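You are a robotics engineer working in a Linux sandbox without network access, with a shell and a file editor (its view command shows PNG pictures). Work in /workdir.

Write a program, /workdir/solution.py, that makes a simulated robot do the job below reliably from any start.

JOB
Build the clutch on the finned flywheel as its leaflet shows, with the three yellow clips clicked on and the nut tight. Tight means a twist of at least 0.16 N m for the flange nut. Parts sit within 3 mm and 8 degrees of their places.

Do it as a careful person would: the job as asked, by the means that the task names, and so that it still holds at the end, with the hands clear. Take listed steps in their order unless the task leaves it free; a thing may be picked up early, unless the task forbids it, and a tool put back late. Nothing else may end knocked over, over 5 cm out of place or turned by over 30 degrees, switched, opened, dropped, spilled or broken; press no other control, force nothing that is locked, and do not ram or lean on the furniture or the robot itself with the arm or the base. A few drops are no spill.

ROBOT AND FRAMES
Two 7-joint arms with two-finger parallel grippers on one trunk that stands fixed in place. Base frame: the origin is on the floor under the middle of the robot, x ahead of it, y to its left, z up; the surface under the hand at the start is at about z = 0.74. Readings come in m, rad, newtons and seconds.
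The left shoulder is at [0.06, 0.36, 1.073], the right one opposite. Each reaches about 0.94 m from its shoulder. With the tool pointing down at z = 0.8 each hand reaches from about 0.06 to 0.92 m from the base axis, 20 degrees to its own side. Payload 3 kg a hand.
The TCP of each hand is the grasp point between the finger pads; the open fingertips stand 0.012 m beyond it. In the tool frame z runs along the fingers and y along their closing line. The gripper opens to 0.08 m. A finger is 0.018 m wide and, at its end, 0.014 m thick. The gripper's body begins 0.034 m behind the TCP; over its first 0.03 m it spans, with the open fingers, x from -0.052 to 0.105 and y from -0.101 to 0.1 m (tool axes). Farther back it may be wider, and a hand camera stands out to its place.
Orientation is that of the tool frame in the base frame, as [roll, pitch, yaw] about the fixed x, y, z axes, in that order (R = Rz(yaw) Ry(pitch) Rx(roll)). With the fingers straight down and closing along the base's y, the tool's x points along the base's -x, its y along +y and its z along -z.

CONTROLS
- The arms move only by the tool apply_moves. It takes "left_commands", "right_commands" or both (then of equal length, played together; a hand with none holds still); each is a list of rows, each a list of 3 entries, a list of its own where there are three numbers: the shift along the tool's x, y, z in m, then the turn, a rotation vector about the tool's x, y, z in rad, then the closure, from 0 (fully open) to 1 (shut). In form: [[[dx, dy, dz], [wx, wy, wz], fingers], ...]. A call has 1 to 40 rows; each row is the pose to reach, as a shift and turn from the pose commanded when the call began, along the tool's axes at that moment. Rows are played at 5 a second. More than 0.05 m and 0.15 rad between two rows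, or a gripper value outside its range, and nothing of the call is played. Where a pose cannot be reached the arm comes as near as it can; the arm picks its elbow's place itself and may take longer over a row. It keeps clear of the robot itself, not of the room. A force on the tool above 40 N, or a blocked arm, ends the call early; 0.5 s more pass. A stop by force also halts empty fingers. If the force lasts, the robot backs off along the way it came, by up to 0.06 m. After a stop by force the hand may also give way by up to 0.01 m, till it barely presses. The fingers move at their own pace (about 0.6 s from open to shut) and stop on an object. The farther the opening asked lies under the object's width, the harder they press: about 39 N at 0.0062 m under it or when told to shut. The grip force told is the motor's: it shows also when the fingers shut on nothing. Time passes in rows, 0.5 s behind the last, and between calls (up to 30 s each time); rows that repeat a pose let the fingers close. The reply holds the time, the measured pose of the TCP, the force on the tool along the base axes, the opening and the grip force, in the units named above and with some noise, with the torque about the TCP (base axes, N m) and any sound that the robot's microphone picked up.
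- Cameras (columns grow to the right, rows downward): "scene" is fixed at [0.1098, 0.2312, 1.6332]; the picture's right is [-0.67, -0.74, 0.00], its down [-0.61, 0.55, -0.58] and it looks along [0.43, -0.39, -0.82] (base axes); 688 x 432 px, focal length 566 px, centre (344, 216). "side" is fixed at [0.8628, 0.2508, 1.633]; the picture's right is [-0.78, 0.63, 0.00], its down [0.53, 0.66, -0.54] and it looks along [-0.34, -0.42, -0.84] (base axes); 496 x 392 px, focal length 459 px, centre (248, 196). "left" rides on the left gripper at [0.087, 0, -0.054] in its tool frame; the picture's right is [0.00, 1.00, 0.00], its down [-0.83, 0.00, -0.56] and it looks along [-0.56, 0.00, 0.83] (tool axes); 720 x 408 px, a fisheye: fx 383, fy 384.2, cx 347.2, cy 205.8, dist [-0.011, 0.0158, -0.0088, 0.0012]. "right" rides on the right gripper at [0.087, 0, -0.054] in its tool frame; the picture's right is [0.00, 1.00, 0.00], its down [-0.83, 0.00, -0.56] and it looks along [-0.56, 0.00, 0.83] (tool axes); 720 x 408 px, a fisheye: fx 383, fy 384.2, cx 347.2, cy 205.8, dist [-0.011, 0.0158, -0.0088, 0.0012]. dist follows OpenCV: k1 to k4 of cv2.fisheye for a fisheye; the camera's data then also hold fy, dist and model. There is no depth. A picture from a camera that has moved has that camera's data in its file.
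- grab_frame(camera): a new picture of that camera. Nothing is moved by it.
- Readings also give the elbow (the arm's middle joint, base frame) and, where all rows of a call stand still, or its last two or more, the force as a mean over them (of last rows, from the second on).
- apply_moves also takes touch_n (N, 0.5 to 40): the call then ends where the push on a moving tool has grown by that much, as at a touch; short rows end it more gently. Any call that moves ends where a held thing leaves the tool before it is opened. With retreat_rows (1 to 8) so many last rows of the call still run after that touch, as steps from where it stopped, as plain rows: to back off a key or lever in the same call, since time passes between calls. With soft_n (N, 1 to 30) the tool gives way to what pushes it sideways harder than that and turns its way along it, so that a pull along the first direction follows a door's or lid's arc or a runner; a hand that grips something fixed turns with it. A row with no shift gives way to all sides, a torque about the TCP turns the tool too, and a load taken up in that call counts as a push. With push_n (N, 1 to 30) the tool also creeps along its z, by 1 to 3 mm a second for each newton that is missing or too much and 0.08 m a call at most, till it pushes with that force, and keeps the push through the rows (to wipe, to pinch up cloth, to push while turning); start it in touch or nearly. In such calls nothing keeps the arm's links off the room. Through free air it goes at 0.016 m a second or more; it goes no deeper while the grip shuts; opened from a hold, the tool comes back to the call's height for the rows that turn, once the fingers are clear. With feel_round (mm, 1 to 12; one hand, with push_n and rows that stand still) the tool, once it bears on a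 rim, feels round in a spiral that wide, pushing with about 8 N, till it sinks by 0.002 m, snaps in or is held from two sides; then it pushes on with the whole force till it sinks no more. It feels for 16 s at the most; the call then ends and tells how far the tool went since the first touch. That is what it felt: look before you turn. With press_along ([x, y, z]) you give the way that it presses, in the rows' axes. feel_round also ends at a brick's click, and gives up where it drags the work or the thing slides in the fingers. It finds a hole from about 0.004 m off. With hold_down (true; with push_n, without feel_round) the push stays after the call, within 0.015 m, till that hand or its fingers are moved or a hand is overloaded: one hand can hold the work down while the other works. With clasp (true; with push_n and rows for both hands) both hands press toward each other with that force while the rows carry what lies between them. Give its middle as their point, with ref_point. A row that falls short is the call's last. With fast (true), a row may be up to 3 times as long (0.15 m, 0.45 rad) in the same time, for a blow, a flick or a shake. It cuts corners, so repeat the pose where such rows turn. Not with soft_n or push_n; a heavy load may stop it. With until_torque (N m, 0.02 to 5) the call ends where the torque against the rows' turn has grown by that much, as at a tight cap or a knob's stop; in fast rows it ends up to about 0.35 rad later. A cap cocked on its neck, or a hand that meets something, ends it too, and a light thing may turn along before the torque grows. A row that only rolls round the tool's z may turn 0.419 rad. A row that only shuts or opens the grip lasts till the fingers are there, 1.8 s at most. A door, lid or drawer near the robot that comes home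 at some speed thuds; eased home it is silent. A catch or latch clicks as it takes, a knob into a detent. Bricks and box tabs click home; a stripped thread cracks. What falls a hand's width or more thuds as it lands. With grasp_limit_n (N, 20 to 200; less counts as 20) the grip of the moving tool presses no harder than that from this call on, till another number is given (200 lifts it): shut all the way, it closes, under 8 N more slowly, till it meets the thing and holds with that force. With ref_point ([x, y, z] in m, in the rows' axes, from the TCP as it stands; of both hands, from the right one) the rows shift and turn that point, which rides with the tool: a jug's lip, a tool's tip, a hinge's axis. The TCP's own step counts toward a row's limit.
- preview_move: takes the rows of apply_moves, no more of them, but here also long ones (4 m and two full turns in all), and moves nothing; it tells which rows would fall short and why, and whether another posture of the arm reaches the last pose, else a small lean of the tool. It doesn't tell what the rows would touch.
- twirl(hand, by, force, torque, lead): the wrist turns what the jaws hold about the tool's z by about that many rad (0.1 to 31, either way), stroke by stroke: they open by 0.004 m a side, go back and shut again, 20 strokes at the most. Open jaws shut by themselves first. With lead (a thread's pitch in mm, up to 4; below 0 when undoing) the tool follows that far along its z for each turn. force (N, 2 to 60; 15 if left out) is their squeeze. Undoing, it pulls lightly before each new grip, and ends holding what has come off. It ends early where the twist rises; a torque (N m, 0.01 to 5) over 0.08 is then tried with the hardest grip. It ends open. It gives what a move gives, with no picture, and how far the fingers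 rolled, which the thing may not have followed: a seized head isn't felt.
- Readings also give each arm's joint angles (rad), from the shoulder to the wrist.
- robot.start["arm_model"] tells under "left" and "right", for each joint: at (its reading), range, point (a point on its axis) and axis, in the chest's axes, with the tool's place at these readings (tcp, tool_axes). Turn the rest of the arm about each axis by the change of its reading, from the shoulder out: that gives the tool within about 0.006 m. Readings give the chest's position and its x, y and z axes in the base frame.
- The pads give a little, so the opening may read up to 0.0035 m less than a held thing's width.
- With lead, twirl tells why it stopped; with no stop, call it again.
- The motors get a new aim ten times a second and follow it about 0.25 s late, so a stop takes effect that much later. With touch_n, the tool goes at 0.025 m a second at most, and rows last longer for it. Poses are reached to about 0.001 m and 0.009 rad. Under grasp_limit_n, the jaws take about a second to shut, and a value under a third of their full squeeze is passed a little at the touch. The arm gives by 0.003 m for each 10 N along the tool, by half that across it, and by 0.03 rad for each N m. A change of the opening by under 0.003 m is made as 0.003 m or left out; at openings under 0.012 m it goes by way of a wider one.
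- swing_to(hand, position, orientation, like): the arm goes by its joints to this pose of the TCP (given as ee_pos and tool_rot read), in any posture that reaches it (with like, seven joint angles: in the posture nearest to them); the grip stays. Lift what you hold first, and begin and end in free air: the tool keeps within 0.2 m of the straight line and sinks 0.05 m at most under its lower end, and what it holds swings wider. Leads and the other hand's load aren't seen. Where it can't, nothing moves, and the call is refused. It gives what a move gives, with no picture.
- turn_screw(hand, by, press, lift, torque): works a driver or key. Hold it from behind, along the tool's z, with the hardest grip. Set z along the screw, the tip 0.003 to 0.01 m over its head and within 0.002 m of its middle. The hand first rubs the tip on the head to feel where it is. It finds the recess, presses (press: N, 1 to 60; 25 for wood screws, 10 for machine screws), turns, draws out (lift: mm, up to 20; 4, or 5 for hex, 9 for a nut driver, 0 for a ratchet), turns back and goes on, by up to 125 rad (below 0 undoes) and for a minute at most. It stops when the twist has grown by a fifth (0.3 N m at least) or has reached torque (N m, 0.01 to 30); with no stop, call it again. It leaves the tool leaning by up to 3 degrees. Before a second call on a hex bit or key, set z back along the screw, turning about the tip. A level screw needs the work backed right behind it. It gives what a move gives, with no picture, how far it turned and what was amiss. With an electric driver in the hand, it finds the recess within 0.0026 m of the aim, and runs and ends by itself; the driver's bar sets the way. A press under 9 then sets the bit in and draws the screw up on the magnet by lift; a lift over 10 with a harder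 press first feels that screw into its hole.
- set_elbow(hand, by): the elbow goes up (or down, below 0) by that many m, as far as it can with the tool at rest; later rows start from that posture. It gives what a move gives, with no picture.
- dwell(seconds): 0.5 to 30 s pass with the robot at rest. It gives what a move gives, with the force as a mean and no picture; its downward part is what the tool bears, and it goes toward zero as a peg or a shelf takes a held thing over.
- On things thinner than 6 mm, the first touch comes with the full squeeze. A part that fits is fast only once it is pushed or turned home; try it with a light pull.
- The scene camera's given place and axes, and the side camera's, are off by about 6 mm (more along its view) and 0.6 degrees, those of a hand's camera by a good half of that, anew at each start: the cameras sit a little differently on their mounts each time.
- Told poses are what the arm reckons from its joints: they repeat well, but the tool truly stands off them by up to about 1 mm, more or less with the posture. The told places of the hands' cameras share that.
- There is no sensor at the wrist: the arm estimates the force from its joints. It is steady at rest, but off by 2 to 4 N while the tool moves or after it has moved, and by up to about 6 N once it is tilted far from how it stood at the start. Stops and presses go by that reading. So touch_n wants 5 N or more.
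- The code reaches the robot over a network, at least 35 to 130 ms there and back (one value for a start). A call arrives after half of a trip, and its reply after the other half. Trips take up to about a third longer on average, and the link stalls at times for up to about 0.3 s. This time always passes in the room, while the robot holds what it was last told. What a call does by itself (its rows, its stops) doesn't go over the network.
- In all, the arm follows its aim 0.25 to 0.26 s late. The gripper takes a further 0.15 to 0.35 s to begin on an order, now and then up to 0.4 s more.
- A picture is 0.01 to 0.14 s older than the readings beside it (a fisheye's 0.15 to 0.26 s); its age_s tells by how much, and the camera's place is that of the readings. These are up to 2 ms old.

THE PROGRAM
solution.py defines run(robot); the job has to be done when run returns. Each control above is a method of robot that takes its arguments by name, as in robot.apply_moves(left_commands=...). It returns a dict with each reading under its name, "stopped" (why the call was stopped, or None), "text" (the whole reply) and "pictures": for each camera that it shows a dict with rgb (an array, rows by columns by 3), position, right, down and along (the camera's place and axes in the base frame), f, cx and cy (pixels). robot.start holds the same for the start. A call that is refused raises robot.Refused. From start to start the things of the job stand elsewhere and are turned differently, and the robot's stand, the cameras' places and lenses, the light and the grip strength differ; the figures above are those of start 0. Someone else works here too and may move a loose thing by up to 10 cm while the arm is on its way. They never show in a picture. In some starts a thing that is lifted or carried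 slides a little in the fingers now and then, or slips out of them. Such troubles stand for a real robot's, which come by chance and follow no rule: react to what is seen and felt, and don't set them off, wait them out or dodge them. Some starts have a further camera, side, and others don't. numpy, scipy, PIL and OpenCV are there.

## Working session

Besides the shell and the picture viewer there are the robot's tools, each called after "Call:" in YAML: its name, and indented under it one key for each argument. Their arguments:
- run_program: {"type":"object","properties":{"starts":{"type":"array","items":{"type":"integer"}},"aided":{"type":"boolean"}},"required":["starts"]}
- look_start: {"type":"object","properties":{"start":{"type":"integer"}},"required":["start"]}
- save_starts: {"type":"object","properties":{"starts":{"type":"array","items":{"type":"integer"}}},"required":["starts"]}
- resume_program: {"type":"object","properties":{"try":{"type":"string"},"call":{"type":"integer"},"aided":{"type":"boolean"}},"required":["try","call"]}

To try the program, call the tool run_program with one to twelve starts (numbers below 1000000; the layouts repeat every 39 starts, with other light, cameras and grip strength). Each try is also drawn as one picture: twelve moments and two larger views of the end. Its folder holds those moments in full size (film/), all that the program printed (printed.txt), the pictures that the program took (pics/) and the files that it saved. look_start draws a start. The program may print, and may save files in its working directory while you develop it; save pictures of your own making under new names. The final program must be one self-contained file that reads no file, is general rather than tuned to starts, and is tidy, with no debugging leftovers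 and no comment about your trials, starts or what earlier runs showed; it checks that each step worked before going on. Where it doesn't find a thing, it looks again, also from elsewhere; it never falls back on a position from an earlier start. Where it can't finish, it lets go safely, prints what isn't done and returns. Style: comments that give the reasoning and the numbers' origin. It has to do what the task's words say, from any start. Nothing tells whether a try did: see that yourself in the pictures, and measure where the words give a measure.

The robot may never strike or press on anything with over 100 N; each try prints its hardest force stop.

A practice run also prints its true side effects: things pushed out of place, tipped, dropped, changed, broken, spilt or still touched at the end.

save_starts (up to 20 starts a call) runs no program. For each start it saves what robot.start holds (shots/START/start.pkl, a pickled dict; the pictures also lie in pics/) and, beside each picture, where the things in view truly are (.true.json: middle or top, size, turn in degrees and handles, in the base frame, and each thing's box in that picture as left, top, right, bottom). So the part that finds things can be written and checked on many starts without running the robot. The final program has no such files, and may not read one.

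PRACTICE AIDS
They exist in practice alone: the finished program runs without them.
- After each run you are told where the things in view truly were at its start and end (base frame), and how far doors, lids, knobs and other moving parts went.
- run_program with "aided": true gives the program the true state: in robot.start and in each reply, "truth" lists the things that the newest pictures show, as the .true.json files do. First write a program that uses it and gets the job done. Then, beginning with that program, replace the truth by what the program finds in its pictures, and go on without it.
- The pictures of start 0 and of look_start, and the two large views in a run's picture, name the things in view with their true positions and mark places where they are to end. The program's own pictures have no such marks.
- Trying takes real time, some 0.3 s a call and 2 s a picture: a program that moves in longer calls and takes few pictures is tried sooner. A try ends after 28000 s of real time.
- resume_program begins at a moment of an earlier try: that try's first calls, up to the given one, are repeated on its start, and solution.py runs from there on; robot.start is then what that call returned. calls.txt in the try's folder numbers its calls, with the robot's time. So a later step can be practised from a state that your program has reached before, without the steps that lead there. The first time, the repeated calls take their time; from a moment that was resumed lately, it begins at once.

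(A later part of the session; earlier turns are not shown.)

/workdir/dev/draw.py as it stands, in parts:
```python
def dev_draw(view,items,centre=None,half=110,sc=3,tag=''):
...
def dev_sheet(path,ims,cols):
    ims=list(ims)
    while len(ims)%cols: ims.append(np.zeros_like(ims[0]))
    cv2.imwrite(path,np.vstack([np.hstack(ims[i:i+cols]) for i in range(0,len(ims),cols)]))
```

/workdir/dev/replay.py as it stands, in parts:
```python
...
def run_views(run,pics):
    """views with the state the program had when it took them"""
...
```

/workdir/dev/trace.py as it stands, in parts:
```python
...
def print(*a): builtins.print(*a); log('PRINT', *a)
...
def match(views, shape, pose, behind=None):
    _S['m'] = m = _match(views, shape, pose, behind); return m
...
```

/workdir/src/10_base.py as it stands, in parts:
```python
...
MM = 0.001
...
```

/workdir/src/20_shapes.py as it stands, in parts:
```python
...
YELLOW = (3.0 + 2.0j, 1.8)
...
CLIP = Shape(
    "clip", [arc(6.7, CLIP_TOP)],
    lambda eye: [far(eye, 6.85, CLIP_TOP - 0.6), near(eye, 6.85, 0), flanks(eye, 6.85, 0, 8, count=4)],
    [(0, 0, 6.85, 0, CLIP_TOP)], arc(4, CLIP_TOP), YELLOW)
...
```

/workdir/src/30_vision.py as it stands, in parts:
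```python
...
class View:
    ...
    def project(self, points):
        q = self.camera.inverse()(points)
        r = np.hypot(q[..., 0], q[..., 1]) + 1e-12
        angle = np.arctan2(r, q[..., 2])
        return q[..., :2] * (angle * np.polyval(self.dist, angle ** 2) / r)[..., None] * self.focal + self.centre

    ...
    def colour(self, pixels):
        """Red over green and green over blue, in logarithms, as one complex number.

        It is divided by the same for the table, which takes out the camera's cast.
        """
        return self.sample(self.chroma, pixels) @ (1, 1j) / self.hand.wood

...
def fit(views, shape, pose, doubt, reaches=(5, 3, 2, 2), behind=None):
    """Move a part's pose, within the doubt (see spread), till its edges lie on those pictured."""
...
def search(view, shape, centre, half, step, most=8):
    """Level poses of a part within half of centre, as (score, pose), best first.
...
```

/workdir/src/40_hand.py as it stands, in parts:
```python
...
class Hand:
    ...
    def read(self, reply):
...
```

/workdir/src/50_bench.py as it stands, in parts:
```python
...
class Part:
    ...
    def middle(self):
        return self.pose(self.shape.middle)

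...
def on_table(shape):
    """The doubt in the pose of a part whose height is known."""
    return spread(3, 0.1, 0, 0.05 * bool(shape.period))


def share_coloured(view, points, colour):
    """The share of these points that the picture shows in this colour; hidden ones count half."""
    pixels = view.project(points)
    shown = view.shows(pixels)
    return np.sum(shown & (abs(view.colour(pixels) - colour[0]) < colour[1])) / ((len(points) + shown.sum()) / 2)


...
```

```bash
cd /workdir; cat src/70_job.py
```

```text
# ---------------------------------------------------------------------------
# Handling
# ---------------------------------------------------------------------------

class Load:
    """A part in the fingers; held is its pose in the tool frame."""

    def __init__(self, part, grip, held):
        self.part, self.grip, self.held = part, grip, held

    def hang(self, lean):
        """How far the part or the fingertips reach below the TCP."""
        lowest = Part(self.part.shape, Pose(axes=tool_axes(0.0, lean)) @ self.held).rims()[:, 2].min()
        return max(-lowest, TIP * np.cos(lean) + 9 * MM * abs(np.sin(lean)))

    def tcp_for(self, place, yaw, lean=0.0, point=(0, 0, 0)):
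        """Where the TCP has to be for this point of the part to be at that place."""
        return place - tool_axes(yaw, lean) @ self.held(point)


def back_to(height, pos, yaw, lean):
    """The point at this height on the tool's axis."""
    axis = tool_axes(yaw, lean)[:, 2]
    return pos + axis * (height - pos[2]) / axis[2]


class Handler:
    """Looks for parts, takes them, carries them and puts them down."""

    def __init__(self, robot):
        self.hands = [Hand(robot, side) for side in ("left", "right")]
        self.bench = Bench()

    def free_height(self, hand):
        """The TCP's height at which the fingers and their load pass 12 mm over the stud."""
        return self.bench.level + (STUD_TOP + 12) * MM + (hand.load.hang(hand.lean) if hand.load else TIP)

    def go(self, hand, pos, yaw=None, lean=None, **options):
        hand.move(pos, yaw, lean, **options)
        self.check(hand, pos)

    def check(self, hand, pos):
        self.check_load(hand)
        if hand.stopped or np.linalg.norm(hand.pos - pos) > 6 * MM:
            raise Trouble(f"the {hand.side} hand did not get where it was sent")

    def check_load(self, hand):
        if hand.load and hand.opening < hand.load.grip.hold.width - 4.5 * MM:
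            name, hand.load = hand.load.part.shape.name, None
            raise Trouble(f"the {name} has left the fingers")

    def rise(self, hand, height=None):
        height = height or self.free_height(hand)
        if hand.pos[2] < height - 3 * MM:
            self.go(hand, back_to(height, hand.pos, hand.yaw, hand.lean))

    def route(self, hand, end):
        """Stances that lead to this one. Where turning on the way would be tight, the hand turns upright on the spot."""
        hub = np.append(hand.shoulder[:2] + (0.45, -0.2 * hand.out), max(hand.pos[2], end[0][2]))
        routes = [[end]] + [[(at, np.clip(yaw, *hand.yaw_range(at)), 0.0) for yaw in (hand.yaw, end[1])] + [end]
                            for at in (hand.pos, end[0], hub)]

        def room(tool):
            return min(hand.room(self.bench.fixtures, tool, hand.opening), tool.pos[2] - self.free_height(hand) + 0.025)

        def least_room(route):
            postures = [hand.joints] + [hand.posture(*stance) for stance in route]
            return (min(room(hand.chain(joints)[0]) for leg in zip(postures, postures[1:])
                        for joints in np.linspace(*leg, 2 + int(abs(leg[1] - leg[0]).max() / 0.1)))
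                    - max(hand.stretch(*stance) > REACH for stance in route))

        # No route has more room than its ends.
        enough = min(0.015, room(hand.pose) - 2 * MM, room(Pose(end[0], tool_axes(*end[1:]))) - 2 * MM)
        return next((route for route in routes if least_room(route) >= enough), None) or max(routes, key=least_room)

    def travel(self, hand, pos, yaw, lean=0.0):
        """Go up, across and, if pos is lower than the free height, stop above it."""
        self.rise(hand)
        end = (back_to(max(self.free_height(hand), pos[2]), pos, yaw, lean), yaw, lean)
        for stance in self.route(hand, end):
            if np.linalg.norm(stance[0] - hand.pos) > 2 * MM or abs(stance[1] - hand.yaw) + abs(stance[2] - hand.lean) > 0.03:
                hand.swing(*stance)
                self.check(hand, stance[0])

    def park(self, hand):
        pos = np.array([0.38, 0.36 * hand.out, self.bench.level + 0.31])
        if np.linalg.norm(hand.pos - pos) > 0.02:
            self.travel(hand, pos, 0.0)

    def use(self, hand):
        for other in self.hands:
            if other is not hand:
                self.park(other)

    def survey(self):
        """Picture the whole table from 0.25 m up, in three rows, and find everything anew."""
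        views = []
        for hand, rows in zip(self.hands, ((0.17,), (-0.35, -0.09))):
            self.use(hand)
            hand.set_jaws(WIDE)
            mine, xs = [], [0.37, 0.51, 0.64, 0.77]
            for y in rows:
                for x in xs:
                    self.travel(hand, np.array([x, y, self.bench.level + 0.25]), 0.0)
                    mine.append(hand.look())
                xs.reverse()
            if hand.wood is None:
                find_pads(hand, mine[0])
                hand.wood = np.median(np.vstack([view.chroma[view.clear > 0] for view in mine]), axis=0) @ (1, 1j)
            views += mine
        self.bench.take_in(views)

    def look_at_shims(self):
        """Picture the shims closely from two sides, which tells how each lies. The rack is found by them."""
        bench = self.bench
        shims = sorted((part for part in bench.loose if part.shape is SHIM), key=lambda part: part.middle[1])
        while shims:
            centre = np.append(shims[len(shims) // 2].middle[:2], bench.level)
            hand = min(self.hands, key=lambda h: apart(h.shoulder, centre) - 0.1 * (h.side == "right"))
            self.use(hand)
            yaw, views = bearing(centre - hand.shoulder), []
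            for aside in (0.035, -0.035):
                self.travel(hand, centre + 0.13 * UP + aside * heading(yaw + np.pi / 2), yaw)
                views.append(hand.look())
            bench.rack = bench.rack or find_rack(views, centre)
            for shim in [shim for shim in shims if apart(shim.middle, centre) < 0.075]:
                shims.remove(shim)
                shim.pose = bench.find_rest(views, shim)

    def locate(self, view, part):
        """Measure a part that should be within 15 mm of where it was seen last."""
        shape, starts = part.shape, [part.pose]
        for _, pose in search(view, shape, part.middle, 0.015, max(0.4 * MM, shape.radius / 70), 2):
            if part is self.bench.flywheel:
                pose = turn_to_match([view], shape, pose)
            elif shape.period:
                pose = Pose.flat(pose.pos, part.yaw + wrap(pose.yaw - part.yaw, shape.period))
            starts.append(pose if shape.period else Pose(pose.pos, part.pose.axes))
        pose = max((fit([view], shape, start, on_table(shape)) for start in starts), key=lambda p: match([view], shape, p))
        if match([view], shape, pose) < 0.5 or not coloured(view, shape, pose):
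            raise Trouble(f"the {shape.name} is not where it was")
        part.pose = pose

    def examine(self, part, grip):
        """Hover over a part as for this grip, and measure it and its neighbours."""
        hand = grip.hand
        self.use(hand)
        self.travel(hand, *grip.stance(part))
        view = hand.look()
        self.locate(view, part)
        for other in self.bench.loose:
            if other is not part and apart(other.middle, part.middle) < 0.09:
                pose = fit([view], other.shape, other.pose, on_table(other.shape), (10, 6, 3, 2))
                if match([view], other.shape, pose) > 0.7:
                    other.pose = pose

    def take(self, part, grip):
        hand, shape, hold = grip.hand, part.shape, grip.hold
        self.use(hand)
        hand.set_jaws(hold.opening)
        pos, yaw, lean = grip.stance(part)
        if apart(back_to(hand.pos[2], pos, yaw, lean), hand.pos) > 0.01 or abs(yaw - hand.yaw) + abs(lean - hand.lean) > 0.1:
            self.travel(hand, pos, yaw, lean)
        # The last picture is taken with the fingertips still 12 mm or more above the part.
        low = pos[2] + max(shape.height - hold.point[2] + 0.012, 0.03)
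        self.go(hand, back_to(low, pos, yaw, lean), yaw, lean)
        view = hand.look()
        part.pose = fit([view], shape, part.pose, on_table(shape))
        if match([view], shape, part.pose) < 0.4:
            raise Trouble(f"the {shape.name} is not where it was")
        pos, yaw, lean = grip.stance(part)
        self.go(hand, back_to(low - 0.008, pos, yaw, lean), yaw, lean)
        if hold.feel:
            self.go(hand, back_to(pos[2] + 3 * MM, pos, yaw, lean), pace=0.004, touch_n=8)
            if hand.move(pos - 4 * MM * UP, pace=0.0006, touch_n=5):
                raise Trouble(f"the fingertips did not touch down beside the {shape.name}")
        else:
            self.go(hand, pos, pace=0.004, touch_n=8)
        hand.set_jaws(0.0)
        if not -4 * MM < hand.opening - hold.width < 2 * MM:
            raise Trouble(f"the jaws closed to {hand.opening / MM:.1f} mm on the {shape.name}")
        held = hand.pose.inverse() @ part.pose
        held.pos[1] -= (hand.pose.inverse()(Pose.flat(part.pose.pos, part.yaw)(hold.point)))[1]   # the jaws centre it
        hand.load = Load(part, grip, held)
        self.go(hand, back_to(hand.pos[2] + 0.015, hand.pos, hand.yaw, lean), pace=0.005)
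        self.measure_load(hand, hand.look())

    def measure_load(self, hand, view):
        load = hand.load
        shape = load.part.shape
        pose = fit([view], shape, view.tool @ load.held, spread(1, 1, 0.03, 0.05 * bool(shape.period)))
        load.held = view.tool.inverse() @ pose
        Part(shape, pose).hide_in(view)

    def put_down(self, hand, near, suits=lambda part: True):
        """Set the load on the bare table, at a place and turn that suit what is to follow."""
        load, lean = hand.load, hand.lean
        part, shape = load.part, load.part.shape
        obstacles, opening = self.bench.obstacles(part), load.grip.hold.opening
        for place in free_places(self.bench, part, near)[:1500:3]:
            tries = []
            for yaw in ALL_ROUND[::2]:
                yaw = hand.wound(yaw, place)
                pos = load.tcp_for(place, yaw, lean, shape.middle)
                pos[2] = place[2] + load.hang(lean)
                tries.append((effort(hand, obstacles, pos, yaw, lean, opening), pos, yaw))
            for cost, pos, yaw in sorted(tries, key=lambda t: t[0])[:3]:
                turned = (Pose(pos, tool_axes(yaw, lean)) @ load.held).yaw if shape.period else 0.0
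                part.pose = Pose.flat(place, turned) @ Pose(-shape.middle)
                if cost < np.inf and suits(part):
                    self.travel(hand, pos, yaw, lean)
                    self.go(hand, back_to(pos[2] + 0.045, pos, yaw, lean), pace=0.015)
                    hand.move(pos - 0.5 * MM * UP, pace=0.003, touch_n=6)
                    self.check_load(hand)
                    self.release(hand, opening)
                    return
        raise Trouble(f"there is no free place for the {shape.name}")

    def release(self, hand, opening):
        hand.set_jaws(opening)
        hand.load = None
        self.rise(hand)


# ---------------------------------------------------------------------------
# The job
# ---------------------------------------------------------------------------

STROKE = 4 * TURN / 6           # four flats of the nut, well within the last joint's range
LEAD = 1.25 * MM / TURN         # the M8 stud's thread, per rad
PATIENCE = 6                   # setbacks after which the job is given up


class Job(Handler):
    def __init__(self, robot):
        super().__init__(robot)
        self.worker, self.calibrated = None, []

    def build(self):
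        """The leaflet's order: shims, shoes, clips, bush, drum, nut."""
        setbacks, ready = 0, False
        for shape, seats in SEATS.items():
            while self.bench.count_seated(shape) < len(seats):
                try:
                    if not ready:
                        self.prepare()
                        ready = True
                    if self.bench.pending:
                        self.make_sure(*self.bench.pending)
                    else:
                        self.mount(shape)
                except Trouble as trouble:
                    setbacks += 1
                    print(f"Setback {setbacks}: {trouble}.")
                    if setbacks >= PATIENCE:
                        raise
                    self.let_go()
                    ready = False

    def let_go(self):
        """Put down what is held and draw the hands back."""
        for hand in self.hands:
            try:
                if hand.load:
                    self.rise(hand)
                    self.bench.note(pending=None)
                    self.put_down(hand, self.staging())
            except Trouble as trouble:
                print(f"While putting down: {trouble}.")
            if not hand.load and hand.pos[2] < self.free_height(hand) - 3 * MM:
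                if hand.closure == 1:
                    hand.set_jaws(hand.opening + 8 * MM)
                hand.move(back_to(self.free_height(hand), hand.pos, hand.yaw, hand.lean), pace=0.015)

    def staging(self):
        """A point between the flywheel and the robot's middle, near which parts are put down."""
        return (self.bench.flywheel.middle + (0.5, -0.1 if self.worker is self.hands[1] else 0.1, 0)) / 2

    def prepare(self):
        """Find everything, see that a hand can work all round the flywheel, and measure that closely."""
        bench = self.bench
        self.survey()
        self.look_at_shims()
        flywheel = bench.flywheel
        by_nearness = sorted(self.hands, key=lambda h: apart(h.shoulder, flywheel.middle) - 0.1 * (h is self.worker))
        able = [hand for hand in by_nearness if can_work(bench, hand, flywheel.middle)]
        self.worker = hand = (able or by_nearness)[0]
        if not able or any(in_the_way(bench, part, self.hands) is flywheel for part in bench.loose):
            self.fetch(flywheel, flywheel.middle, self.suits_flywheel)
        self.use(hand)
        hand.set_jaws(WIDE)
        views = []
        for i, turn in enumerate((-0.7,) if hand in self.calibrated else (-0.7, -2.1, 0.7, 2.1)):
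            yaw = hand.mid_yaw(flywheel.middle) - hand.out * turn
            self.travel(hand, flywheel.middle + (0.1 + 0.04 * (i == 0)) * UP + 0.015 * heading(yaw), yaw)
            views.append(hand.look())
            if i == 0:
                self.locate(views[0], flywheel)
        if hand not in self.calibrated:
            flywheel.pose = calibrate(hand, views, flywheel.shape, flywheel.pose)
            if match(views, flywheel.shape, flywheel.pose) < 0.55:
                raise Trouble("the pictures of the flywheel do not agree")
            bench.level = flywheel.pose.pos[2]
            self.calibrated.append(hand)

    def suits_flywheel(self, flywheel):
        """A place that stays good even if the flywheel is set down 10 mm off."""
        return (can_work(self.bench, self.worker, flywheel.middle + (0.01, 0, 0))
                and not any(in_the_way(self.bench, part, self.hands) is flywheel for part in self.bench.loose))

    def fetch(self, part, near, suits):
        """Bring a part to where the working hand can take it upright, with either hand and leaning if need be."""
        for examined in (False, True):
            options = grips(self.bench, part, self.hands, LEANS)
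            if not options:
                raise Trouble(f"no hand can get at the {part.shape.name}")
            grip = min(options, key=lambda pair: pair[0] + 0.3 * (pair[1].hand is not self.worker))[1]
            if not examined:
                self.examine(part, grip)
        self.take(part, grip)
        self.put_down(grip.hand, near, suits)

    def mount(self, shape):
        """Get one more part of this kind onto the flywheel, or at least nearer to it."""
        bench, hand = self.bench, self.worker
        parts = [part for part in bench.loose if part.shape is shape]
        if not parts:
            raise Trouble(f"no loose {shape.name} is to be seen")
        part = min(parts, key=lambda p: (not straight_on(bench, p, hand), apart(p.middle, bench.flywheel.middle)))
        plan = straight_on(bench, part, hand)
        if plan:
            self.examine(part, plan[0])
            plan = straight_on(bench, part, hand)
        if not plan:
            other = in_the_way(bench, part, self.hands)
            if other is bench.flywheel:
                raise Trouble(f"the flywheel stands too near a {shape.name}")
            if other:
                return self.fetch(other, self.staging(), lambda p: straight_on(bench, p, hand))
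            return self.fetch(part, self.staging(), lambda p: straight_on(bench, p, hand))
        grip, seat = plan
        self.take(part, grip)
        bench.loose.remove(part)
        bench.pending = (shape, seat)
        insert = {SHIM: self.drop_shim, SHOE: self.lower_shoe, CLIP: self.click_clip,
                  BUSH: self.lower_bush, DRUM: self.lower_drum, NUT: self.start_nut}[shape]
        for _ in range(3):
            if insert(self.line_up(seat)):
                self.release(hand, hand.opening + 8 * MM)
                return bench.note(pending=(shape, seat))
        raise Trouble(f"the {shape.name} would not go on")

    def measure_flywheel(self, view):
        flywheel, shape = self.bench.flywheel, self.bench.flywheel.shape
        start = Pose.flat(np.append(flywheel.middle[:2], self.bench.level), flywheel.yaw)
        flywheel.pose = fit([view], shape, start, spread(2, 0.2, 0, 0.03), (8, 5, 3, 2, 2))
        if match([view], shape, flywheel.pose) < 0.45:
            self.locate(view, flywheel)

    def line_up(self, seat):
        """Bring the load 3 mm over the pin or stud that it goes onto. Returns the TCP's place once it is seated.

        Part and flywheel are measured in the same picture, so that what is left of the camera's error cancels.
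        """
        bench, hand = self.bench, self.worker
        load = hand.load
        shape = load.part.shape
        lift = ((PIVOT_TOP if shape in (SHIM, SHOE, CLIP) else STUD_TOP) + 3) * MM - seat.pos[2]
        yaw = seat_yaw(bench, shape, seat, load.grip)[1]
        self.travel(hand, load.tcp_for(bench.flywheel.pose(seat.pos), yaw) + 0.015 * heading(yaw), yaw)
        for attempt in range(4):
            view = hand.look()
            self.measure_load(hand, view)
            self.measure_flywheel(view)
            target = bench.flywheel.pose @ seat
            if shape is SHOE:
                yaw += wrap(target.yaw - (Pose(axes=tool_axes(yaw)) @ load.held).yaw)
            goal = load.tcp_for(target.pos, yaw)
            if attempt and apart(goal, hand.pos) < 0.4 * MM:
                break
            if attempt == 0:
                self.go(hand, np.append(goal[:2], hand.pos[2]), yaw)
                self.go(hand, goal + (lift + 0.008) * UP, pace=0.012)
                self.go(hand, goal + lift * UP, pace=0.004, touch_n=8)
            hand.settle(goal + lift * UP)
        return goal

    def lower(self, pos, pace=0.002, touch_n=6):
        """Go down to pos till something is felt; returns by how much the hand stays above it."""
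        self.worker.move(np.append(self.worker.pos[:2], pos[2]), pace=pace, touch_n=touch_n)
        self.check_load(self.worker)
        return self.worker.pos[2] - pos[2]

    def drop_shim(self, goal):
        # The fingertips stop 2 mm over the guide pins; the shim falls the rest of the way down its pivot.
        self.lower((self.bench.level + 33 * MM + TIP) * UP)
        return self.worker.pos[2] - goal[2] < (PIVOT_TOP - DISC_TOP - 1.5) * MM

    def lower_shoe(self, goal):
        # 2.5 mm above its seat the gripper's body is still 3 mm clear of the stud.
        return self.lower(goal + 2.5 * MM * UP) < 3 * MM

    def click_clip(self, goal):
        hand, snaps = self.worker, self.worker.snaps
        # It meets its pin 3.5 mm above the seat, and snaps on at 25 N or less.
        if self.lower(goal, 0.001, 5) > 5 * MM:
            return False
        for force in (28, 36):
            if hand.snaps == snaps:
                hand.press(force, 14)
                hand.ease()
        return True

    def lower_bush(self, goal):
        return self.lower(goal - 1 * MM * UP, 0.003) < 8 * MM

    def lower_drum(self, goal):
        hand = self.worker
        # Its bore meets the bush 18 mm above the seat, and may be a push fit on it.
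        if self.lower(goal, 0.003) > 21 * MM:
            return False
        hand.press(28, 16)
        hand.ease()
        return True

    def start_nut(self, goal):
        # The stud's tip enters it by 3 mm before the thread begins, 7.5 mm above the seat.
        if self.lower(goal, 0.001, 5) > 9.5 * MM:
            return False
        self.worker.roll(STROKE, LEAD * STROKE)
        return True

    def find_on_seat(self, shape, seat):
        """The pose, on the flywheel, of a part that is on its seat or up to 18 mm above it; else None."""
        view, flywheel = self.worker.look(), self.bench.flywheel
        self.measure_flywheel(view)
        behind, poses = (assembly(self.bench.seated), flywheel.pose), []
        for height in np.arange(0, 19, 2) * MM:
            pose = flywheel.pose @ seat.nudged(np.r_[height * UP, 0, 0, 0])
            if shape in (DRUM, NUT):
                pose = turn_to_match([view], shape, pose)
            poses.append(fit([view], shape, pose, spread(0.3, 2, 0.02, 0.05 * bool(shape.period)), behind=behind))
        pose = max(poses, key=lambda p: match([view], shape, p, behind))
        if match([view], shape, pose, behind) > 0.45:
            return flywheel.pose.inverse() @ pose

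    def make_sure(self, shape, seat):
        """See that the part is home, else bring it home; then note it there."""
        bench, hand = self.bench, self.worker
        self.use(hand)
        for attempt in range(4):
            yaw = hand.mid_yaw(bench.flywheel.middle) + STROKE / 2 if shape is NUT else hand.yaw
            self.travel(hand, bench.flywheel.middle + 0.11 * UP + 0.015 * heading(yaw), yaw)
            found = self.find_on_seat(shape, seat)
            if not found:
                bench.note(pending=None)
                raise Trouble(f"the {shape.name} is not on the flywheel")
            if shape is NUT:
                found = self.screw_down(found, seat)
            if found.pos[2] - seat.pos[2] < 2 * MM and found.tilt < 0.07:
                return bench.note(seated=(shape, Pose.flat(np.append(found.pos[:2], seat.pos[2]), found.yaw)))
            if shape is DRUM:
                hand.set_jaws(40 * MM)
                yaw = hand.wound(hand.yaw + np.pi / 2, hand.pos)
                self.travel(hand, bench.flywheel.middle, yaw)
                self.lower(bench.flywheel.middle + ((DRUM_SEAT + DRUM_WEB) * MM + TIP) * UP, 0.003)
                hand.press(28, 16)
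                hand.ease()
        raise Trouble(f"the {shape.name} does not go home")

    def screw_down(self, nut, seat):
        """Turn the nut stroke by stroke till it is tight. Poses are on the flywheel."""
        bench, hand = self.bench, self.worker
        hand.set_jaws(30 * MM)
        idle = []
        for _ in range(18):
            top_yaw, there = hand.mid_yaw(bench.flywheel.middle) + STROKE / 2, bench.flywheel.pose @ nut
            yaw = top_yaw + wrap(there.yaw + np.pi / 2 - top_yaw, TURN / 6)
            self.go(hand, there.pos + (5 * MM + TIP) * UP, yaw, pace=0.005)
            hand.set_jaws(0.0)
            if abs(hand.opening - 19 * MM) > 2 * MM:
                raise Trouble("the jaws did not meet the nut's flats")
            idle.append(hand.torque[2])
            if nut.pos[2] - seat.pos[2] > 2.5 * MM:
                hand.roll(STROKE, LEAD * STROKE)
            elif self.pull_tight(np.median(idle)):
                self.release(hand, 30 * MM)
                return nut
            hand.set_jaws(30 * MM)
            hand.roll(np.round((hand.yaw - top_yaw) / (TURN / 6)) * TURN / 6)
            nut = self.find_on_seat(NUT, seat)
            if not nut:
                raise Trouble("the nut is not to be seen on the stud")
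        raise Trouble("the nut does not get tight")

    def pull_tight(self, idle):
        hand, flywheel = self.worker, self.bench.flywheel
        hand.roll(STROKE - 0.3, step=0.13, wait=6, push_n=12, until_torque=0.28)
        self.measure_flywheel(hand.look())
        before = flywheel.yaw
        hand.roll(0.2, step=0.03, wait=3, push_n=12)
        view = hand.look()
        twist = hand.torque[2] - idle
        flywheel.pose = turn_to_match([view], flywheel.shape, flywheel.pose)
        self.measure_flywheel(view)
        hand.roll(-0.01)
        hand.ease()
        print(twist, wrap(flywheel.yaw - before, TURN / 6))
        return twist > 0.22 and -0.3 < wrap(flywheel.yaw - before, TURN / 6) < -0.1


def run(robot):
    job = Job(robot)
    try:
        job.build()
        print("The clutch is built.")
    except (Trouble, robot.Refused) as trouble:
        job.let_go()
        missing = [f"{len(seats) - job.bench.count_seated(shape)} x {shape.name}"
                   for shape, seats in SEATS.items() if job.bench.count_seated(shape) < len(seats)]
        print(f"Given up, as {trouble}. Not done: {', '.join(missing)}.")
    for hand in job.hands:
        job.park(hand)
```

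```bash
cd /workdir; ls runs | tail -12; cat dev/sum.sh dev/build.sh dev/trace.py dev/resume.py dev/replay.py; cat tmp/lay.py | head -40
```

```text
025_start43
026_start40
027_start40
028_start41
028_start44
029_start44
030_start44
031_start44
032_start40
032_start41
032_start44
032_start46
#!/bin/bash
# sum.sh run_dir : short story of a try
grep 'PRINT\|mount =\|lower ->\|find_on_seat\|fetch\|Traceback\|pull_tight ->' runs/$1/log.txt | sed 's/  */ /g; s/mount ======== /== /; s/find_on_seat -> //; s/TRUTH-est /T/' | cut -c1-${2:-120}
#!/bin/bash
# build.sh extra.py ... : core + extras -> solution.py
cd /workdir; cat src/[1-8]*.py "$@" > solution.py; python3 -m py_compile solution.py


# ---- development tracing ----
import json, functools, time, traceback, builtins
np.set_printoptions(suppress=True, linewidth=250)
_LOG = open('log.txt', 'w', buffering=1); _VIEWS = open('views.jsonl', 'w', buffering=1)
_S = dict(depth=0, n=0, pic=0, t=0, truth=[], known={}, job=None)
def log(*a): builtins.print('%4d %5.0f' % (_S['n'], _S['t']), ' ' * _S['depth'], *a, file=_LOG)
def print(*a): builtins.print(*a); log('PRINT', *a)
def mm(v): return np.round(np.array(v) * 1000, 1)
def ps(p): return '%s y%.1f t%.2f' % (mm(p.pos - [0, 0, 0.74]), np.degrees(p.yaw), p.tilt)
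_KNOWN = ('hardest press', 't:', 'left_', 'right_', 'chest', 'left joints', 'right joints', 'stops so far', 'truth')
class _Robot:
    def __init__(s, r): s.r = r; s.start = r.start; s.Refused = r.Refused
    def __getattr__(s, k):
        def call(**kw):
            rep = getattr(s.r, k)(**kw); _S['n'] += 1; _S['t'] = rep.get('t', _S['t'])
            if k == 'grab_frame':
                _S['pic'] += 1; _S['truth'] = rep.get('truth', [])
                for t in _S['truth']:
                    old = _S['known'].setdefault(t['name'], [])
                    if not any(np.linalg.norm(np.array(o) - t['centre']) < 0.004 for o in old):
                        old.append(t['centre'])
                        if _S['pic'] > 12 and t['centre'][2] < 0.775 + 0.03 * ('flywheel' in t['name']): log('   truth new', t['name'], t['centre'], t['yaw'], t['tilt'])
            elif k != 'dwell':
                side = 'left' if 'left_commands' in kw or kw.get('hand') == 'left' else 'right'
                opts = {a: b for a, b in kw.items() if 'commands' not in a} if k != 'swing_to' else 'swing'
                extra = [l[:110] for l in rep['text'].split('\n') if not l.startswith(_KNOWN)]
                log('.', side[0], mm(np.array(rep[side + '_ee_pos']) - [0, 0, 0.74]), 'o%.1f' % (1000 * rep[side + '_opening']), 'F', rep[side + '_contact_force'], 'Tz', rep[side + '_torque'][2], 'e%d' % (1000 * rep[side + '_elbow'][1]), opts or '', extra or '')
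            return rep
        return call
def _wrap(cls, name, before=None, after=None):
    f = getattr(cls, name)
    @functools.wraps(f)
    def g(*a, **k):
        if before: log(name, before(*a, **k))
        _S['depth'] += 1
        try: r = f(*a, **k)
        finally: _S['depth'] -= 1
        if after: log(name + ' ->', after(r, *a, **k))
        return r
    setattr(cls, name, g)
_match = match
def match(views, shape, pose, behind=None):
    _S['m'] = m = _match(views, shape, pose, behind); return m
def _tr(shape, p):
    c = [t for t in _S['truth'] if shape.name in t['name']]
    if not c: return ''
    mid = p(shape.middle + [0, 0, shape.height / 2]); t = min(c, key=lambda t: np.linalg.norm(t['centre'] - mid))
    return 'TRUTH-est %s tilt %s' % (mm(t['centre'] - mid).round(0), t['tilt'])
def _look(r, h):
    j = _S['job']; b = j.bench; P = lambda p: (p.pos.tolist(), p.axes.tolist())
    _VIEWS.write(json.dumps(dict(pic=_S['pic'], call=_S['n'], side=h.side, opening=h.opening, pose=P(h.pose), mount=P(h.mount), told=P(h.told_mount), wood=h.wood and (h.wood.real, h.wood.imag), level=b.level,
        fw=b.flywheel and P(b.flywheel.pose), seated=[(s.name, P(p)) for s, p in b.seated], pending=b.pending and (b.pending[0].name, P(b.pending[1])), loose=[(p.shape.name, P(p.pose)) for p in b.loose], rack=b.rack and P(b.rack.pose), load=h.load and (h.load.part.shape.name, P(h.load.held)), truth=_S['truth'])) + '\n')
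    return 'pic %d yaw %.2f lean %.2f elbow %s' % (_S['pic'], h.yaw, h.lean, h.elbow.round(2))
_g = lambda g, part: '%s %s %s yaw %.2f lean %.2f feel %d' % (part.shape.name, ps(part.pose), g.hand.side, g.stance(part)[1], g.lean, g.hold.feel)
_wrap(Hand, 'look', None, _look)
_wrap(Handler, 'survey', lambda j: '', lambda r, j: 'fw %s; ' % ps(j.bench.flywheel.pose) + '; '.join('%s %s' % (p.shape.name, mm(p.middle[:2]).round()) for p in j.bench.loose))
_wrap(Bench, 'map_out', None, lambda r, b, v: np.savez('map.npz', fixtures=b.fixtures, bare=b.bare))
_wrap(Handler, 'look_at_shims', None, lambda r, j: ps(j.bench.rack.pose))
_wrap(Bench, 'find_rest', None, lambda r, b, v, s: '%s m%.2f %s' % (ps(r), match(v, SHIM, r), _tr(SHIM, r)))
_wrap(Handler, 'locate', None, lambda r, j, v, p: '%s %s m%.2f %s' % (p.shape.name, ps(p.pose), _S['m'], _tr(p.shape, p.pose)))
_wrap(Handler, 'examine', lambda j, p, g: _g(g, p))
_wrap(Handler, 'take', lambda j, p, g: _g(g, p))
_wrap(Handler, 'put_down', lambda j, h, *a: h.load.part.shape.name)
_ml = Handler.measure_load
def _measure_load(j, h, v):
    import copy; w = copy.copy(v); w.clear = v.clear.copy(); l = h.load; sh = l.part.shape; old = l.held
    try: _ml(j, h, v)
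    finally: log('load', sh.name, mm(l.held(sh.middle)), 'shift', mm(l.held(sh.middle) - old(sh.middle)), 'tilt %.2f m%.2f' % ((v.tool @ l.held).tilt, _match([w], sh, v.tool @ l.held)), _tr(sh, v.tool @ l.held))
Handler.measure_load = _measure_load
_wrap(Job, 'prepare', lambda j: '', lambda r, j: '%s fw %s m%.2f mount %s' % (j.worker.side, ps(j.bench.flywheel.pose), _S['m'], mm(j.worker.mount.pos - j.worker.told_mount.pos)))
_wrap(Job, 'fetch', lambda j, p, *a: p.shape.name)
_wrap(Job, 'mount', lambda j, s: '======== ' + s.name)
_wrap(Job, 'measure_flywheel', None, lambda r, j, *a: '%s m%.2f' % (ps(j.bench.flywheel.pose), _S['m']))
_wrap(Job, 'line_up', lambda j, s: '', lambda r, j, s: 'goal %s off %s' % (mm(r - [0, 0, 0.74]), mm(j.worker.pos - r)))
_wrap(Job, 'lower', None, lambda r, *a, **k: mm(r))
_wrap(Job, 'find_on_seat', None, lambda r, j, sh, seat: '%s %s m%.2f %s' % (sh.name, r and '%s y%.1f t%.2f' % (mm(r.pos - seat.pos), np.degrees(r.yaw - seat.yaw), r.tilt), _S['m'], r and _tr(sh, j.bench.flywheel.pose @ r)))
_wrap(Job, 'pull_tight', lambda j, i: i, lambda r, *a: r)
_wrap(Job, 'make_sure', lambda j, s, seat: s.name)
_init = Job.__init__
def _jinit(j, robot): _init(j, robot); _S['job'] = j
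Job.__init__ = _jinit
_run = run
def run(robot):
    try: _run(_Robot(robot))
    except Exception: log(traceback.format_exc()); builtins.print(traceback.format_exc()[-600:])


# ---- restoring the job's state in a resumed try (set RUN, CALL before) ----
import pickle, glob, os
class _Start:
    def __init__(s, r, start): s.r = r; s.start = start
    def __getattr__(s, k): return getattr(s.r, k)
def restore(robot, run, call):
    SH = {s.name: s for s in (FLYWHEEL, SHIM, SHOE, CLIP, BUSH, DRUM, NUT, RACK)}; P = lambda p: Pose(p[0], np.array(p[1]))
    job = Job(_Start(robot, pickle.load(open('/workdir/shots/0/start.pkl', 'rb'))))
    rows = [json.loads(l) for l in open('/workdir/runs/%s/views.jsonl' % run)]
    before = [d for d in rows if d['call'] <= call]; d = next((d for d in rows if d['call'] > call), rows[-1])
    rep = robot.dwell(seconds=0.5); b = job.bench
    for h in job.hands:
        h.read(rep); h.take_attitude(); h.closure = float(np.clip(1 - h.opening / WIDE, 0, 1))
        m = [e for e in before + [d] if e['side'] == h.side][-1]; h.mount, h.told_mount = P(m['mount']), P(m['told'])
        w = [e['wood'] for e in rows if e['side'] == h.side and e['wood']]; h.wood = complex(*w[0]) if w else None
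    b.level = d['level']; b.seated = [(SH[s], P(p)) for s, p in d['seated']]; b.flywheel = Part(assembly(b.seated), P(d['fw']))
    b.loose = [Part(SH[s], P(p)) for s, p in d['loose']]; b.rack = d['rack'] and Part(RACK, P(d['rack']))
    f = '/workdir/runs/%s/map.npz' % run
    if os.path.exists(f): z = np.load(f); b.fixtures, b.bare = z['fixtures'], z['bare']
    job.worker = job.hands[d['side'] == 'right']; job.calibrated = [job.worker]
    return job
exec(open('/workdir/dev/load.py').read())
SH={s.name:s for s in (FLYWHEEL,SHIM,SHOE,CLIP,BUSH,DRUM,NUT,RACK)}
_P=lambda p: Pose(p[0],np.array(p[1]))
def run_views(run,pics):
    """views with the state the program had when it took them"""
    rows={d['pic']:d for d in map(json.loads,open(run+'/views.jsonl'))}
    pngs=[p for p in sorted(glob.glob(run+'/pics/*.png'),key=lambda p:int(os.path.basename(p).split('_')[0])) if not os.path.basename(p).startswith('000_')]
    out=[]
    for n in (pics if pics is not None else rows):
        d=rows[n]; h=FakeHand(d); h.mount=_P(d['mount']); h.pose=_P(d['pose']); h.wood=d['wood'] and complex(*d['wood'])
        v=View(h,read_pic(pngs[n-1])); v.d=d; v.name=str(n)
        v.seated=[(SH[s],_P(p)) for s,p in d['seated']]; v.fw=d['fw'] and _P(d['fw']); v.loose=[Part(SH[s],_P(p)) for s,p in d['loose']]
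        v.load=d['load'] and (SH[d['load'][0]],v.tool@_P(d['load'][1])); v.rack=d['rack'] and Part(RACK,_P(d['rack'])); out.append(v)
    return out
import json,glob,numpy as np
np.set_printoptions(suppress=True,linewidth=200)
def things(s):
    out={}
    for f in glob.glob(f'/workdir/shots/{s}/pics/*.true.json'):
        for t in json.load(open(f))['things']: out[(t['name'],tuple(t['centre']))]=t
    return list(out.values())
if __name__=='__main__':
  for s in range(39):
    T=things(s); g=lambda n:[t for t in T if t['name']==n]
    cap=sorted(g('valve cap'),key=lambda t:t['centre'][1]); 
    f=g('finned flywheel')[0]['centre']; r=lambda c,y:round(np.hypot(c[0]-0.06,c[1]-y),2)
    sh=sorted(g('copper shim'),key=lambda t:t['centre'][1])
    print(s,'fw',f[:2],r(f,-0.36),r(f,0.36),'dx',round(cap[0]['centre'][0]-0.595,3) if cap else None,'|',[(t['centre'][0],t['centre'][1],int(t['centre'][2]*1000-740),t['tilt']) for t in sh],r(sh[0]['centre'],-0.36) if sh else '',r(sh[-1]['centre'],0.36) if sh else '')
```

```bash
cd /workdir; dev/sum.sh runs/032_start41 200 | head -90
```

```text
grep: runs/runs/032_start41/log.txt: No such file or directory
```

```bash
cd /workdir; dev/sum.sh 032_start41 200 | head -70; ls runs/032_start41 | head; cat dev/load.py dev/draw.py
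```

```text
 59 69 == shim
 89 100 lower -> -0.0
 94 105 shim [-0.2 0.1 -1.5] y0.0 t0.00 m1.00 T[-1. -1. 2.] tilt 0
 94 105 == shim
 126 136 lower -> 0.2
 131 140 shim [-0.2 -0. 0.6] y-0.0 t0.00 m0.81 T[-0. -0. -1.] tilt 0
 131 140 == shim
 165 177 lower -> 0.2
 170 181 shim [ 0.1 0. -0.7] y-0.0 t0.00 m0.92 T[ 1. -0. 1.] tilt 0
 170 181 == shoe
 193 207 lower -> -0.2
 198 211 shoe [ 0.1 -0.1 0.4] y0.1 t0.01 m0.99 T[-1. -0. -0.] tilt 0
 198 211 == shoe
 221 236 lower -> 0.3
 226 240 shoe [0. 0.1 0.4] y-0.2 t0.01 m0.90 T[1. 0. 0.] tilt 0
 226 240 == shoe
 259 273 lower -> 0.5
 264 278 shoe [ 0. 0.1 -0.1] y0.0 t0.01 m0.90 T[-2. -0. 0.] tilt 0
 264 278 == clip
 292 306 lower -> 0.9
 300 316 clip [-0.1 0.1 0.2] y-0.0 t0.00 m0.94 T[-0. -0. -0.] tilt 0
 300 316 == clip
 300 316 fetch clip
 303 320 PRINT Setback 1: the clip is not where it was.
 348 371 == clip
 348 371 fetch clip
 351 376 PRINT Setback 2: the clip is not where it was.
 395 423 == clip
 395 423 fetch clip
 398 429 PRINT Setback 3: the clip is not where it was.
 442 478 == clip
 442 478 fetch clip
 445 483 PRINT Setback 4: the clip is not where it was.
 489 533 == clip
 489 533 fetch clip
 492 538 PRINT Setback 5: the clip is not where it was.
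 536 589 == clip
 536 589 fetch clip
 539 594 PRINT Setback 6: the clip is not where it was.
 539 594 PRINT Given up, as the clip is not where it was. Not done: 2 x clip, 1 x bush, 1 x drum, 1 x nut.
calls.txt
film
film.png
log.txt
map.npz
pics
printed.txt
solution.py
views.jsonl
import pickle,glob,sys,os,json,time
for f in sorted(glob.glob('/workdir/src/[1-8]*.py'))+['/workdir/dev/draw.py']: exec(compile(open(f).read(),f,'exec'))
np.set_printoptions(suppress=True,linewidth=200,precision=4)
class FakeHand:
    def __init__(s,d): s.told_mount=s.mount=Pose(*map(np.array,d['told'])); s.opening=d['opening']; s.side=d['side']
def load_views(pattern,hands=None):
    hands={} if hands is None else hands; out=[]
    for f in sorted(glob.glob(pattern)):
        d=pickle.load(open(f,'rb')); h=hands.setdefault(d['side'],FakeHand(d)); h.opening=d['opening']
        if 'mount' in d and not hasattr(h,'own'): h.mount=Pose(*d['mount'])
        h.pose=Pose(d['pos'],d['axes'])
        v=View(h,d['pic']); v.name=os.path.basename(f)[:-4]; v.d=d; out.append(v)
    return out
def read_pic(png):
    j=json.load(open(png[:-4]+'.json')); j['rgb']=cv2.imread(png)[:,:,::-1].copy(); return j
def survey_views(run):
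    info=json.load(open(run+'/info.json')); pngs=[p for p in sorted(glob.glob(run+'/pics/*.png')) if '000_' not in p]
    hands={}; out=[]
    for d,png in zip(info['views'],pngs):
        new=d['side'] not in hands; h=hands.setdefault(d['side'],FakeHand(d)); h.opening=d['opening']; pic=read_pic(png)
        h.pose=camera_pose(pic)@Pose(*map(np.array,d['told'])).inverse(); v=View(h,pic); v.name=png[-13:-4]; out.append(v)
    for side in hands:
        mine=[v for v in out if v.hand.side==side]; find_pads(hands[side],min(mine,key=lambda v:v.tool.pos[0])); hands[side].wood=np.median(np.vstack([v.chroma[v.clear>0] for v in mine]),axis=0)@(1,1j)
    return out,info['things']
SURVEYS=sorted(glob.glob('/workdir/runs/01[78]_start*'))
def dev_draw(view,items,centre=None,half=110,sc=3,tag=''):
    rgb=np.clip(np.exp(view.image)-12,0,255)
    im=(255*(rgb[:,:,::-1]/255.)**0.7).astype(np.uint8)
    if centre is None: x0=y0=0; W,H=im.shape[1]*sc,im.shape[0]*sc
    else:
        u=view.project(np.array([centre]))[0]; x0,y0=int(u[0]-half),int(u[1]-half); W=H=2*half*sc
    im=cv2.warpAffine(im,np.array([[sc,0,-x0*sc],[0,sc,-y0*sc]],float),(int(W),int(H)),flags=cv2.INTER_CUBIC)
    for it in items:
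        e=it if isinstance(it,np.ndarray) else visible_edges(view,*it)
        if not len(e): continue
        g=view.misses(e,2)[0]
        for q,gg in zip(view.project(e[:,:3]),g):
            cv2.circle(im,(int(round((q[0]-x0)*sc*16)),int(round((q[1]-y0)*sc*16))),16,(0,255,0) if abs(gg)<1 else (0,0,255),-1,cv2.LINE_AA,4)
    cv2.putText(im,tag,(3,14),0,0.5,(0,255,255),1)
    return im
def dev_sheet(path,ims,cols):
    ims=list(ims)
    while len(ims)%cols: ims.append(np.zeros_like(ims[0]))
    cv2.imwrite(path,np.vstack([np.hstack(ims[i:i+cols]) for i in range(0,len(ims),cols)]))
```

```bash
cd /workdir; awk '$1>=300 && $1<=304' runs/032_start41/log.txt | cut -c1-220; awk '$1>=348 && $1<=352' runs/032_start41/log.txt | cut -c1-260
```

```text
 300   316    look -> pic 69 yaw 0.03 lean -0.00 elbow [ 0.19 -0.3   1.37]
 300   316    measure_flywheel -> [ 468.5 -158.4    0.2] y61.1 t0.00 m0.72
 300   316   find_on_seat -> clip [-0.1  0.1  0.2] y-0.0 t0.00 m0.94 TRUTH-est [-0. -0. -0.] tilt 0
 300   316  mount ======== clip
 300   316   fetch clip
 300   316    examine clip [ 552.5 -479.4    0. ] y-0.0 t0.00 right yaw -1.57 lean 0.30 feel 0
 301   319     . r [ 552.1 -456.2   96.7] o20.8 F [0.6, -1.1, -2.7] Tz -0.08 e-384 swing 
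 303   320     look -> pic 70 yaw -1.57 lean 0.30 elbow [ 0.23 -0.38  1.35]
 303   320  PRINT Setback 1: the clip is not where it was.
 303   320  prepare 
 303   320   survey 
 304   323    . r [ 379.7 -359.8  309.7] o20.8 F [0.4, -0.5, -1.0] Tz -0.13 e-358 swing 
 348   371   look -> pic 83 yaw 0.55 lean -0.00 elbow [ 0.16 -0.31  1.38]
 348   371   locate -> flywheel [ 468.4 -158.1    0.2] y61.2 t0.00 m0.86 TRUTH-est [-0.  0. -0.] tilt 0
 348   371  prepare -> right fw [ 468.4 -158.1    0.2] y61.2 t0.00 m0.86 mount [ 1.5  0.4 -2.8]
 348   371  mount ======== clip
 348   371   fetch clip
 348   371    examine clip [ 549.  -478.9    0.1] y-0.0 t0.00 right yaw -1.57 lean 0.30 feel 0
 349   375     . r [ 549.  -455.6   96.8] o79.6 F [0.3, -0.5, -1.8] Tz -0.21 e-383 swing 
 351   376     look -> pic 84 yaw -1.57 lean 0.30 elbow [ 0.23 -0.38  1.35]
 351   376  PRINT Setback 2: the clip is not where it was.
 351   376  prepare 
 351   376   survey 
 352   379    . r [ 379.6 -360.3  310.3] o79.6 F [1.7, -0.3, -2.7] Tz -0.27 e-360 swing 
```

```bash
cd /workdir; cat > tmp/k1.py <<'E'
exec(open('/workdir/dev/replay.py').read())
vs=run_views('runs/032_start41',[70,84])
ims=[]
for v in vs:
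    c=[p for p in v.loose if p.shape is CLIP]
    p=min(c,key=lambda p:p.middle[1])
    print([ (t['name'],t['centre']) for t in v.d['truth'] if 'clip' in t['name']])
    starts=[p.pose]+[q for _,q in search(v,CLIP,p.middle,0.015,0.4*MM,2)]
    for s in starts:
        f=fit([v],CLIP,s,on_table(CLIP)); print(s.pos,f.pos,match([v],CLIP,f),share_coloured(v,f(CLIP.skin),YELLOW), v.colour(v.project(f(CLIP.skin))).round(1))
    ims.append(dev_draw(v,[(CLIP,f)],None,sc=1))
    ims.append(cv2.resize(dev_draw(v,[(CLIP,f)],p.middle,half=51,sc=4),(720,408)))
dev_sheet('tmp/a.png',ims,2)
E
python3 tmp/k1.py
```

```text
[('pivot clip', [0.777, -0.02, 0.744]), ('pivot clip', [0.55, -0.48, 0.744]), ('pivot clip', [0.443, -0.159, 0.778])]
[ 0.5525 -0.4794  0.74  ] [ 0.5502 -0.48    0.74  ] 1.0 0.0 [4.5+3.5j 4.6+3.6j 4.6+3.7j 4.3+3.3j 4.3+3.4j 4.7+3.8j 4.6+3.6j 4.6+3.7j 4.4+3.5j 4.3+3.4j 4.4+3.4j 4.3+3.3j 4.3+3.3j 4.3+3.4j 4.4+3.5j 4.5+3.6j]
[ 0.5501 -0.479   0.74  ] [ 0.5502 -0.48    0.74  ] 1.0 0.0 [4.5+3.5j 4.6+3.6j 4.6+3.7j 4.3+3.3j 4.3+3.4j 4.7+3.8j 4.6+3.6j 4.6+3.7j 4.4+3.5j 4.3+3.4j 4.4+3.4j 4.3+3.4j 4.3+3.3j 4.4+3.4j 4.4+3.5j 4.5+3.6j]
[('pivot clip', [0.777, -0.02, 0.744]), ('pivot clip', [0.55, -0.48, 0.744]), ('pivot clip', [0.443, -0.159, 0.778])]
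[ 0.549  -0.4789  0.7401] [ 0.5502 -0.4801  0.7401] 1.0 0.0 [4.6+3.7j 4.6+3.7j 4.6+3.7j 4.5+3.5j 4.4+3.5j 4.6+3.7j 4.7+3.8j 4.7+3.8j 4.6+3.7j 4.4+3.5j 4.5+3.6j 4.4+3.5j 4.4+3.4j 4.4+3.5j 4.5+3.6j 4.6+3.7j]
[ 0.5502 -0.4789  0.7401] [ 0.5502 -0.4801  0.7401] 1.0 0.0 [4.6+3.7j 4.6+3.7j 4.6+3.7j 4.5+3.5j 4.4+3.5j 4.6+3.7j 4.7+3.8j 4.7+3.8j 4.6+3.7j 4.4+3.5j 4.5+3.6j 4.4+3.5j 4.4+3.4j 4.4+3.5j 4.5+3.6j 4.6+3.7j]
[ 0.5502 -0.4725  0.7401] [ 0.5503 -0.4758  0.7401] 0.3103448275862069 0.5 [3.8+2.9j 3.9+3.j  4.1+3.1j 3.6+2.6j 3.2+2.3j 3.7+2.7j 4. +3.1j 4.2+3.3j 4.6+3.6j 4.7+3.8j 4.6+3.7j 4.6+3.7j 4.7+3.7j 4.7+3.7j 4.6+3.7j 4.4+3.5j]
```

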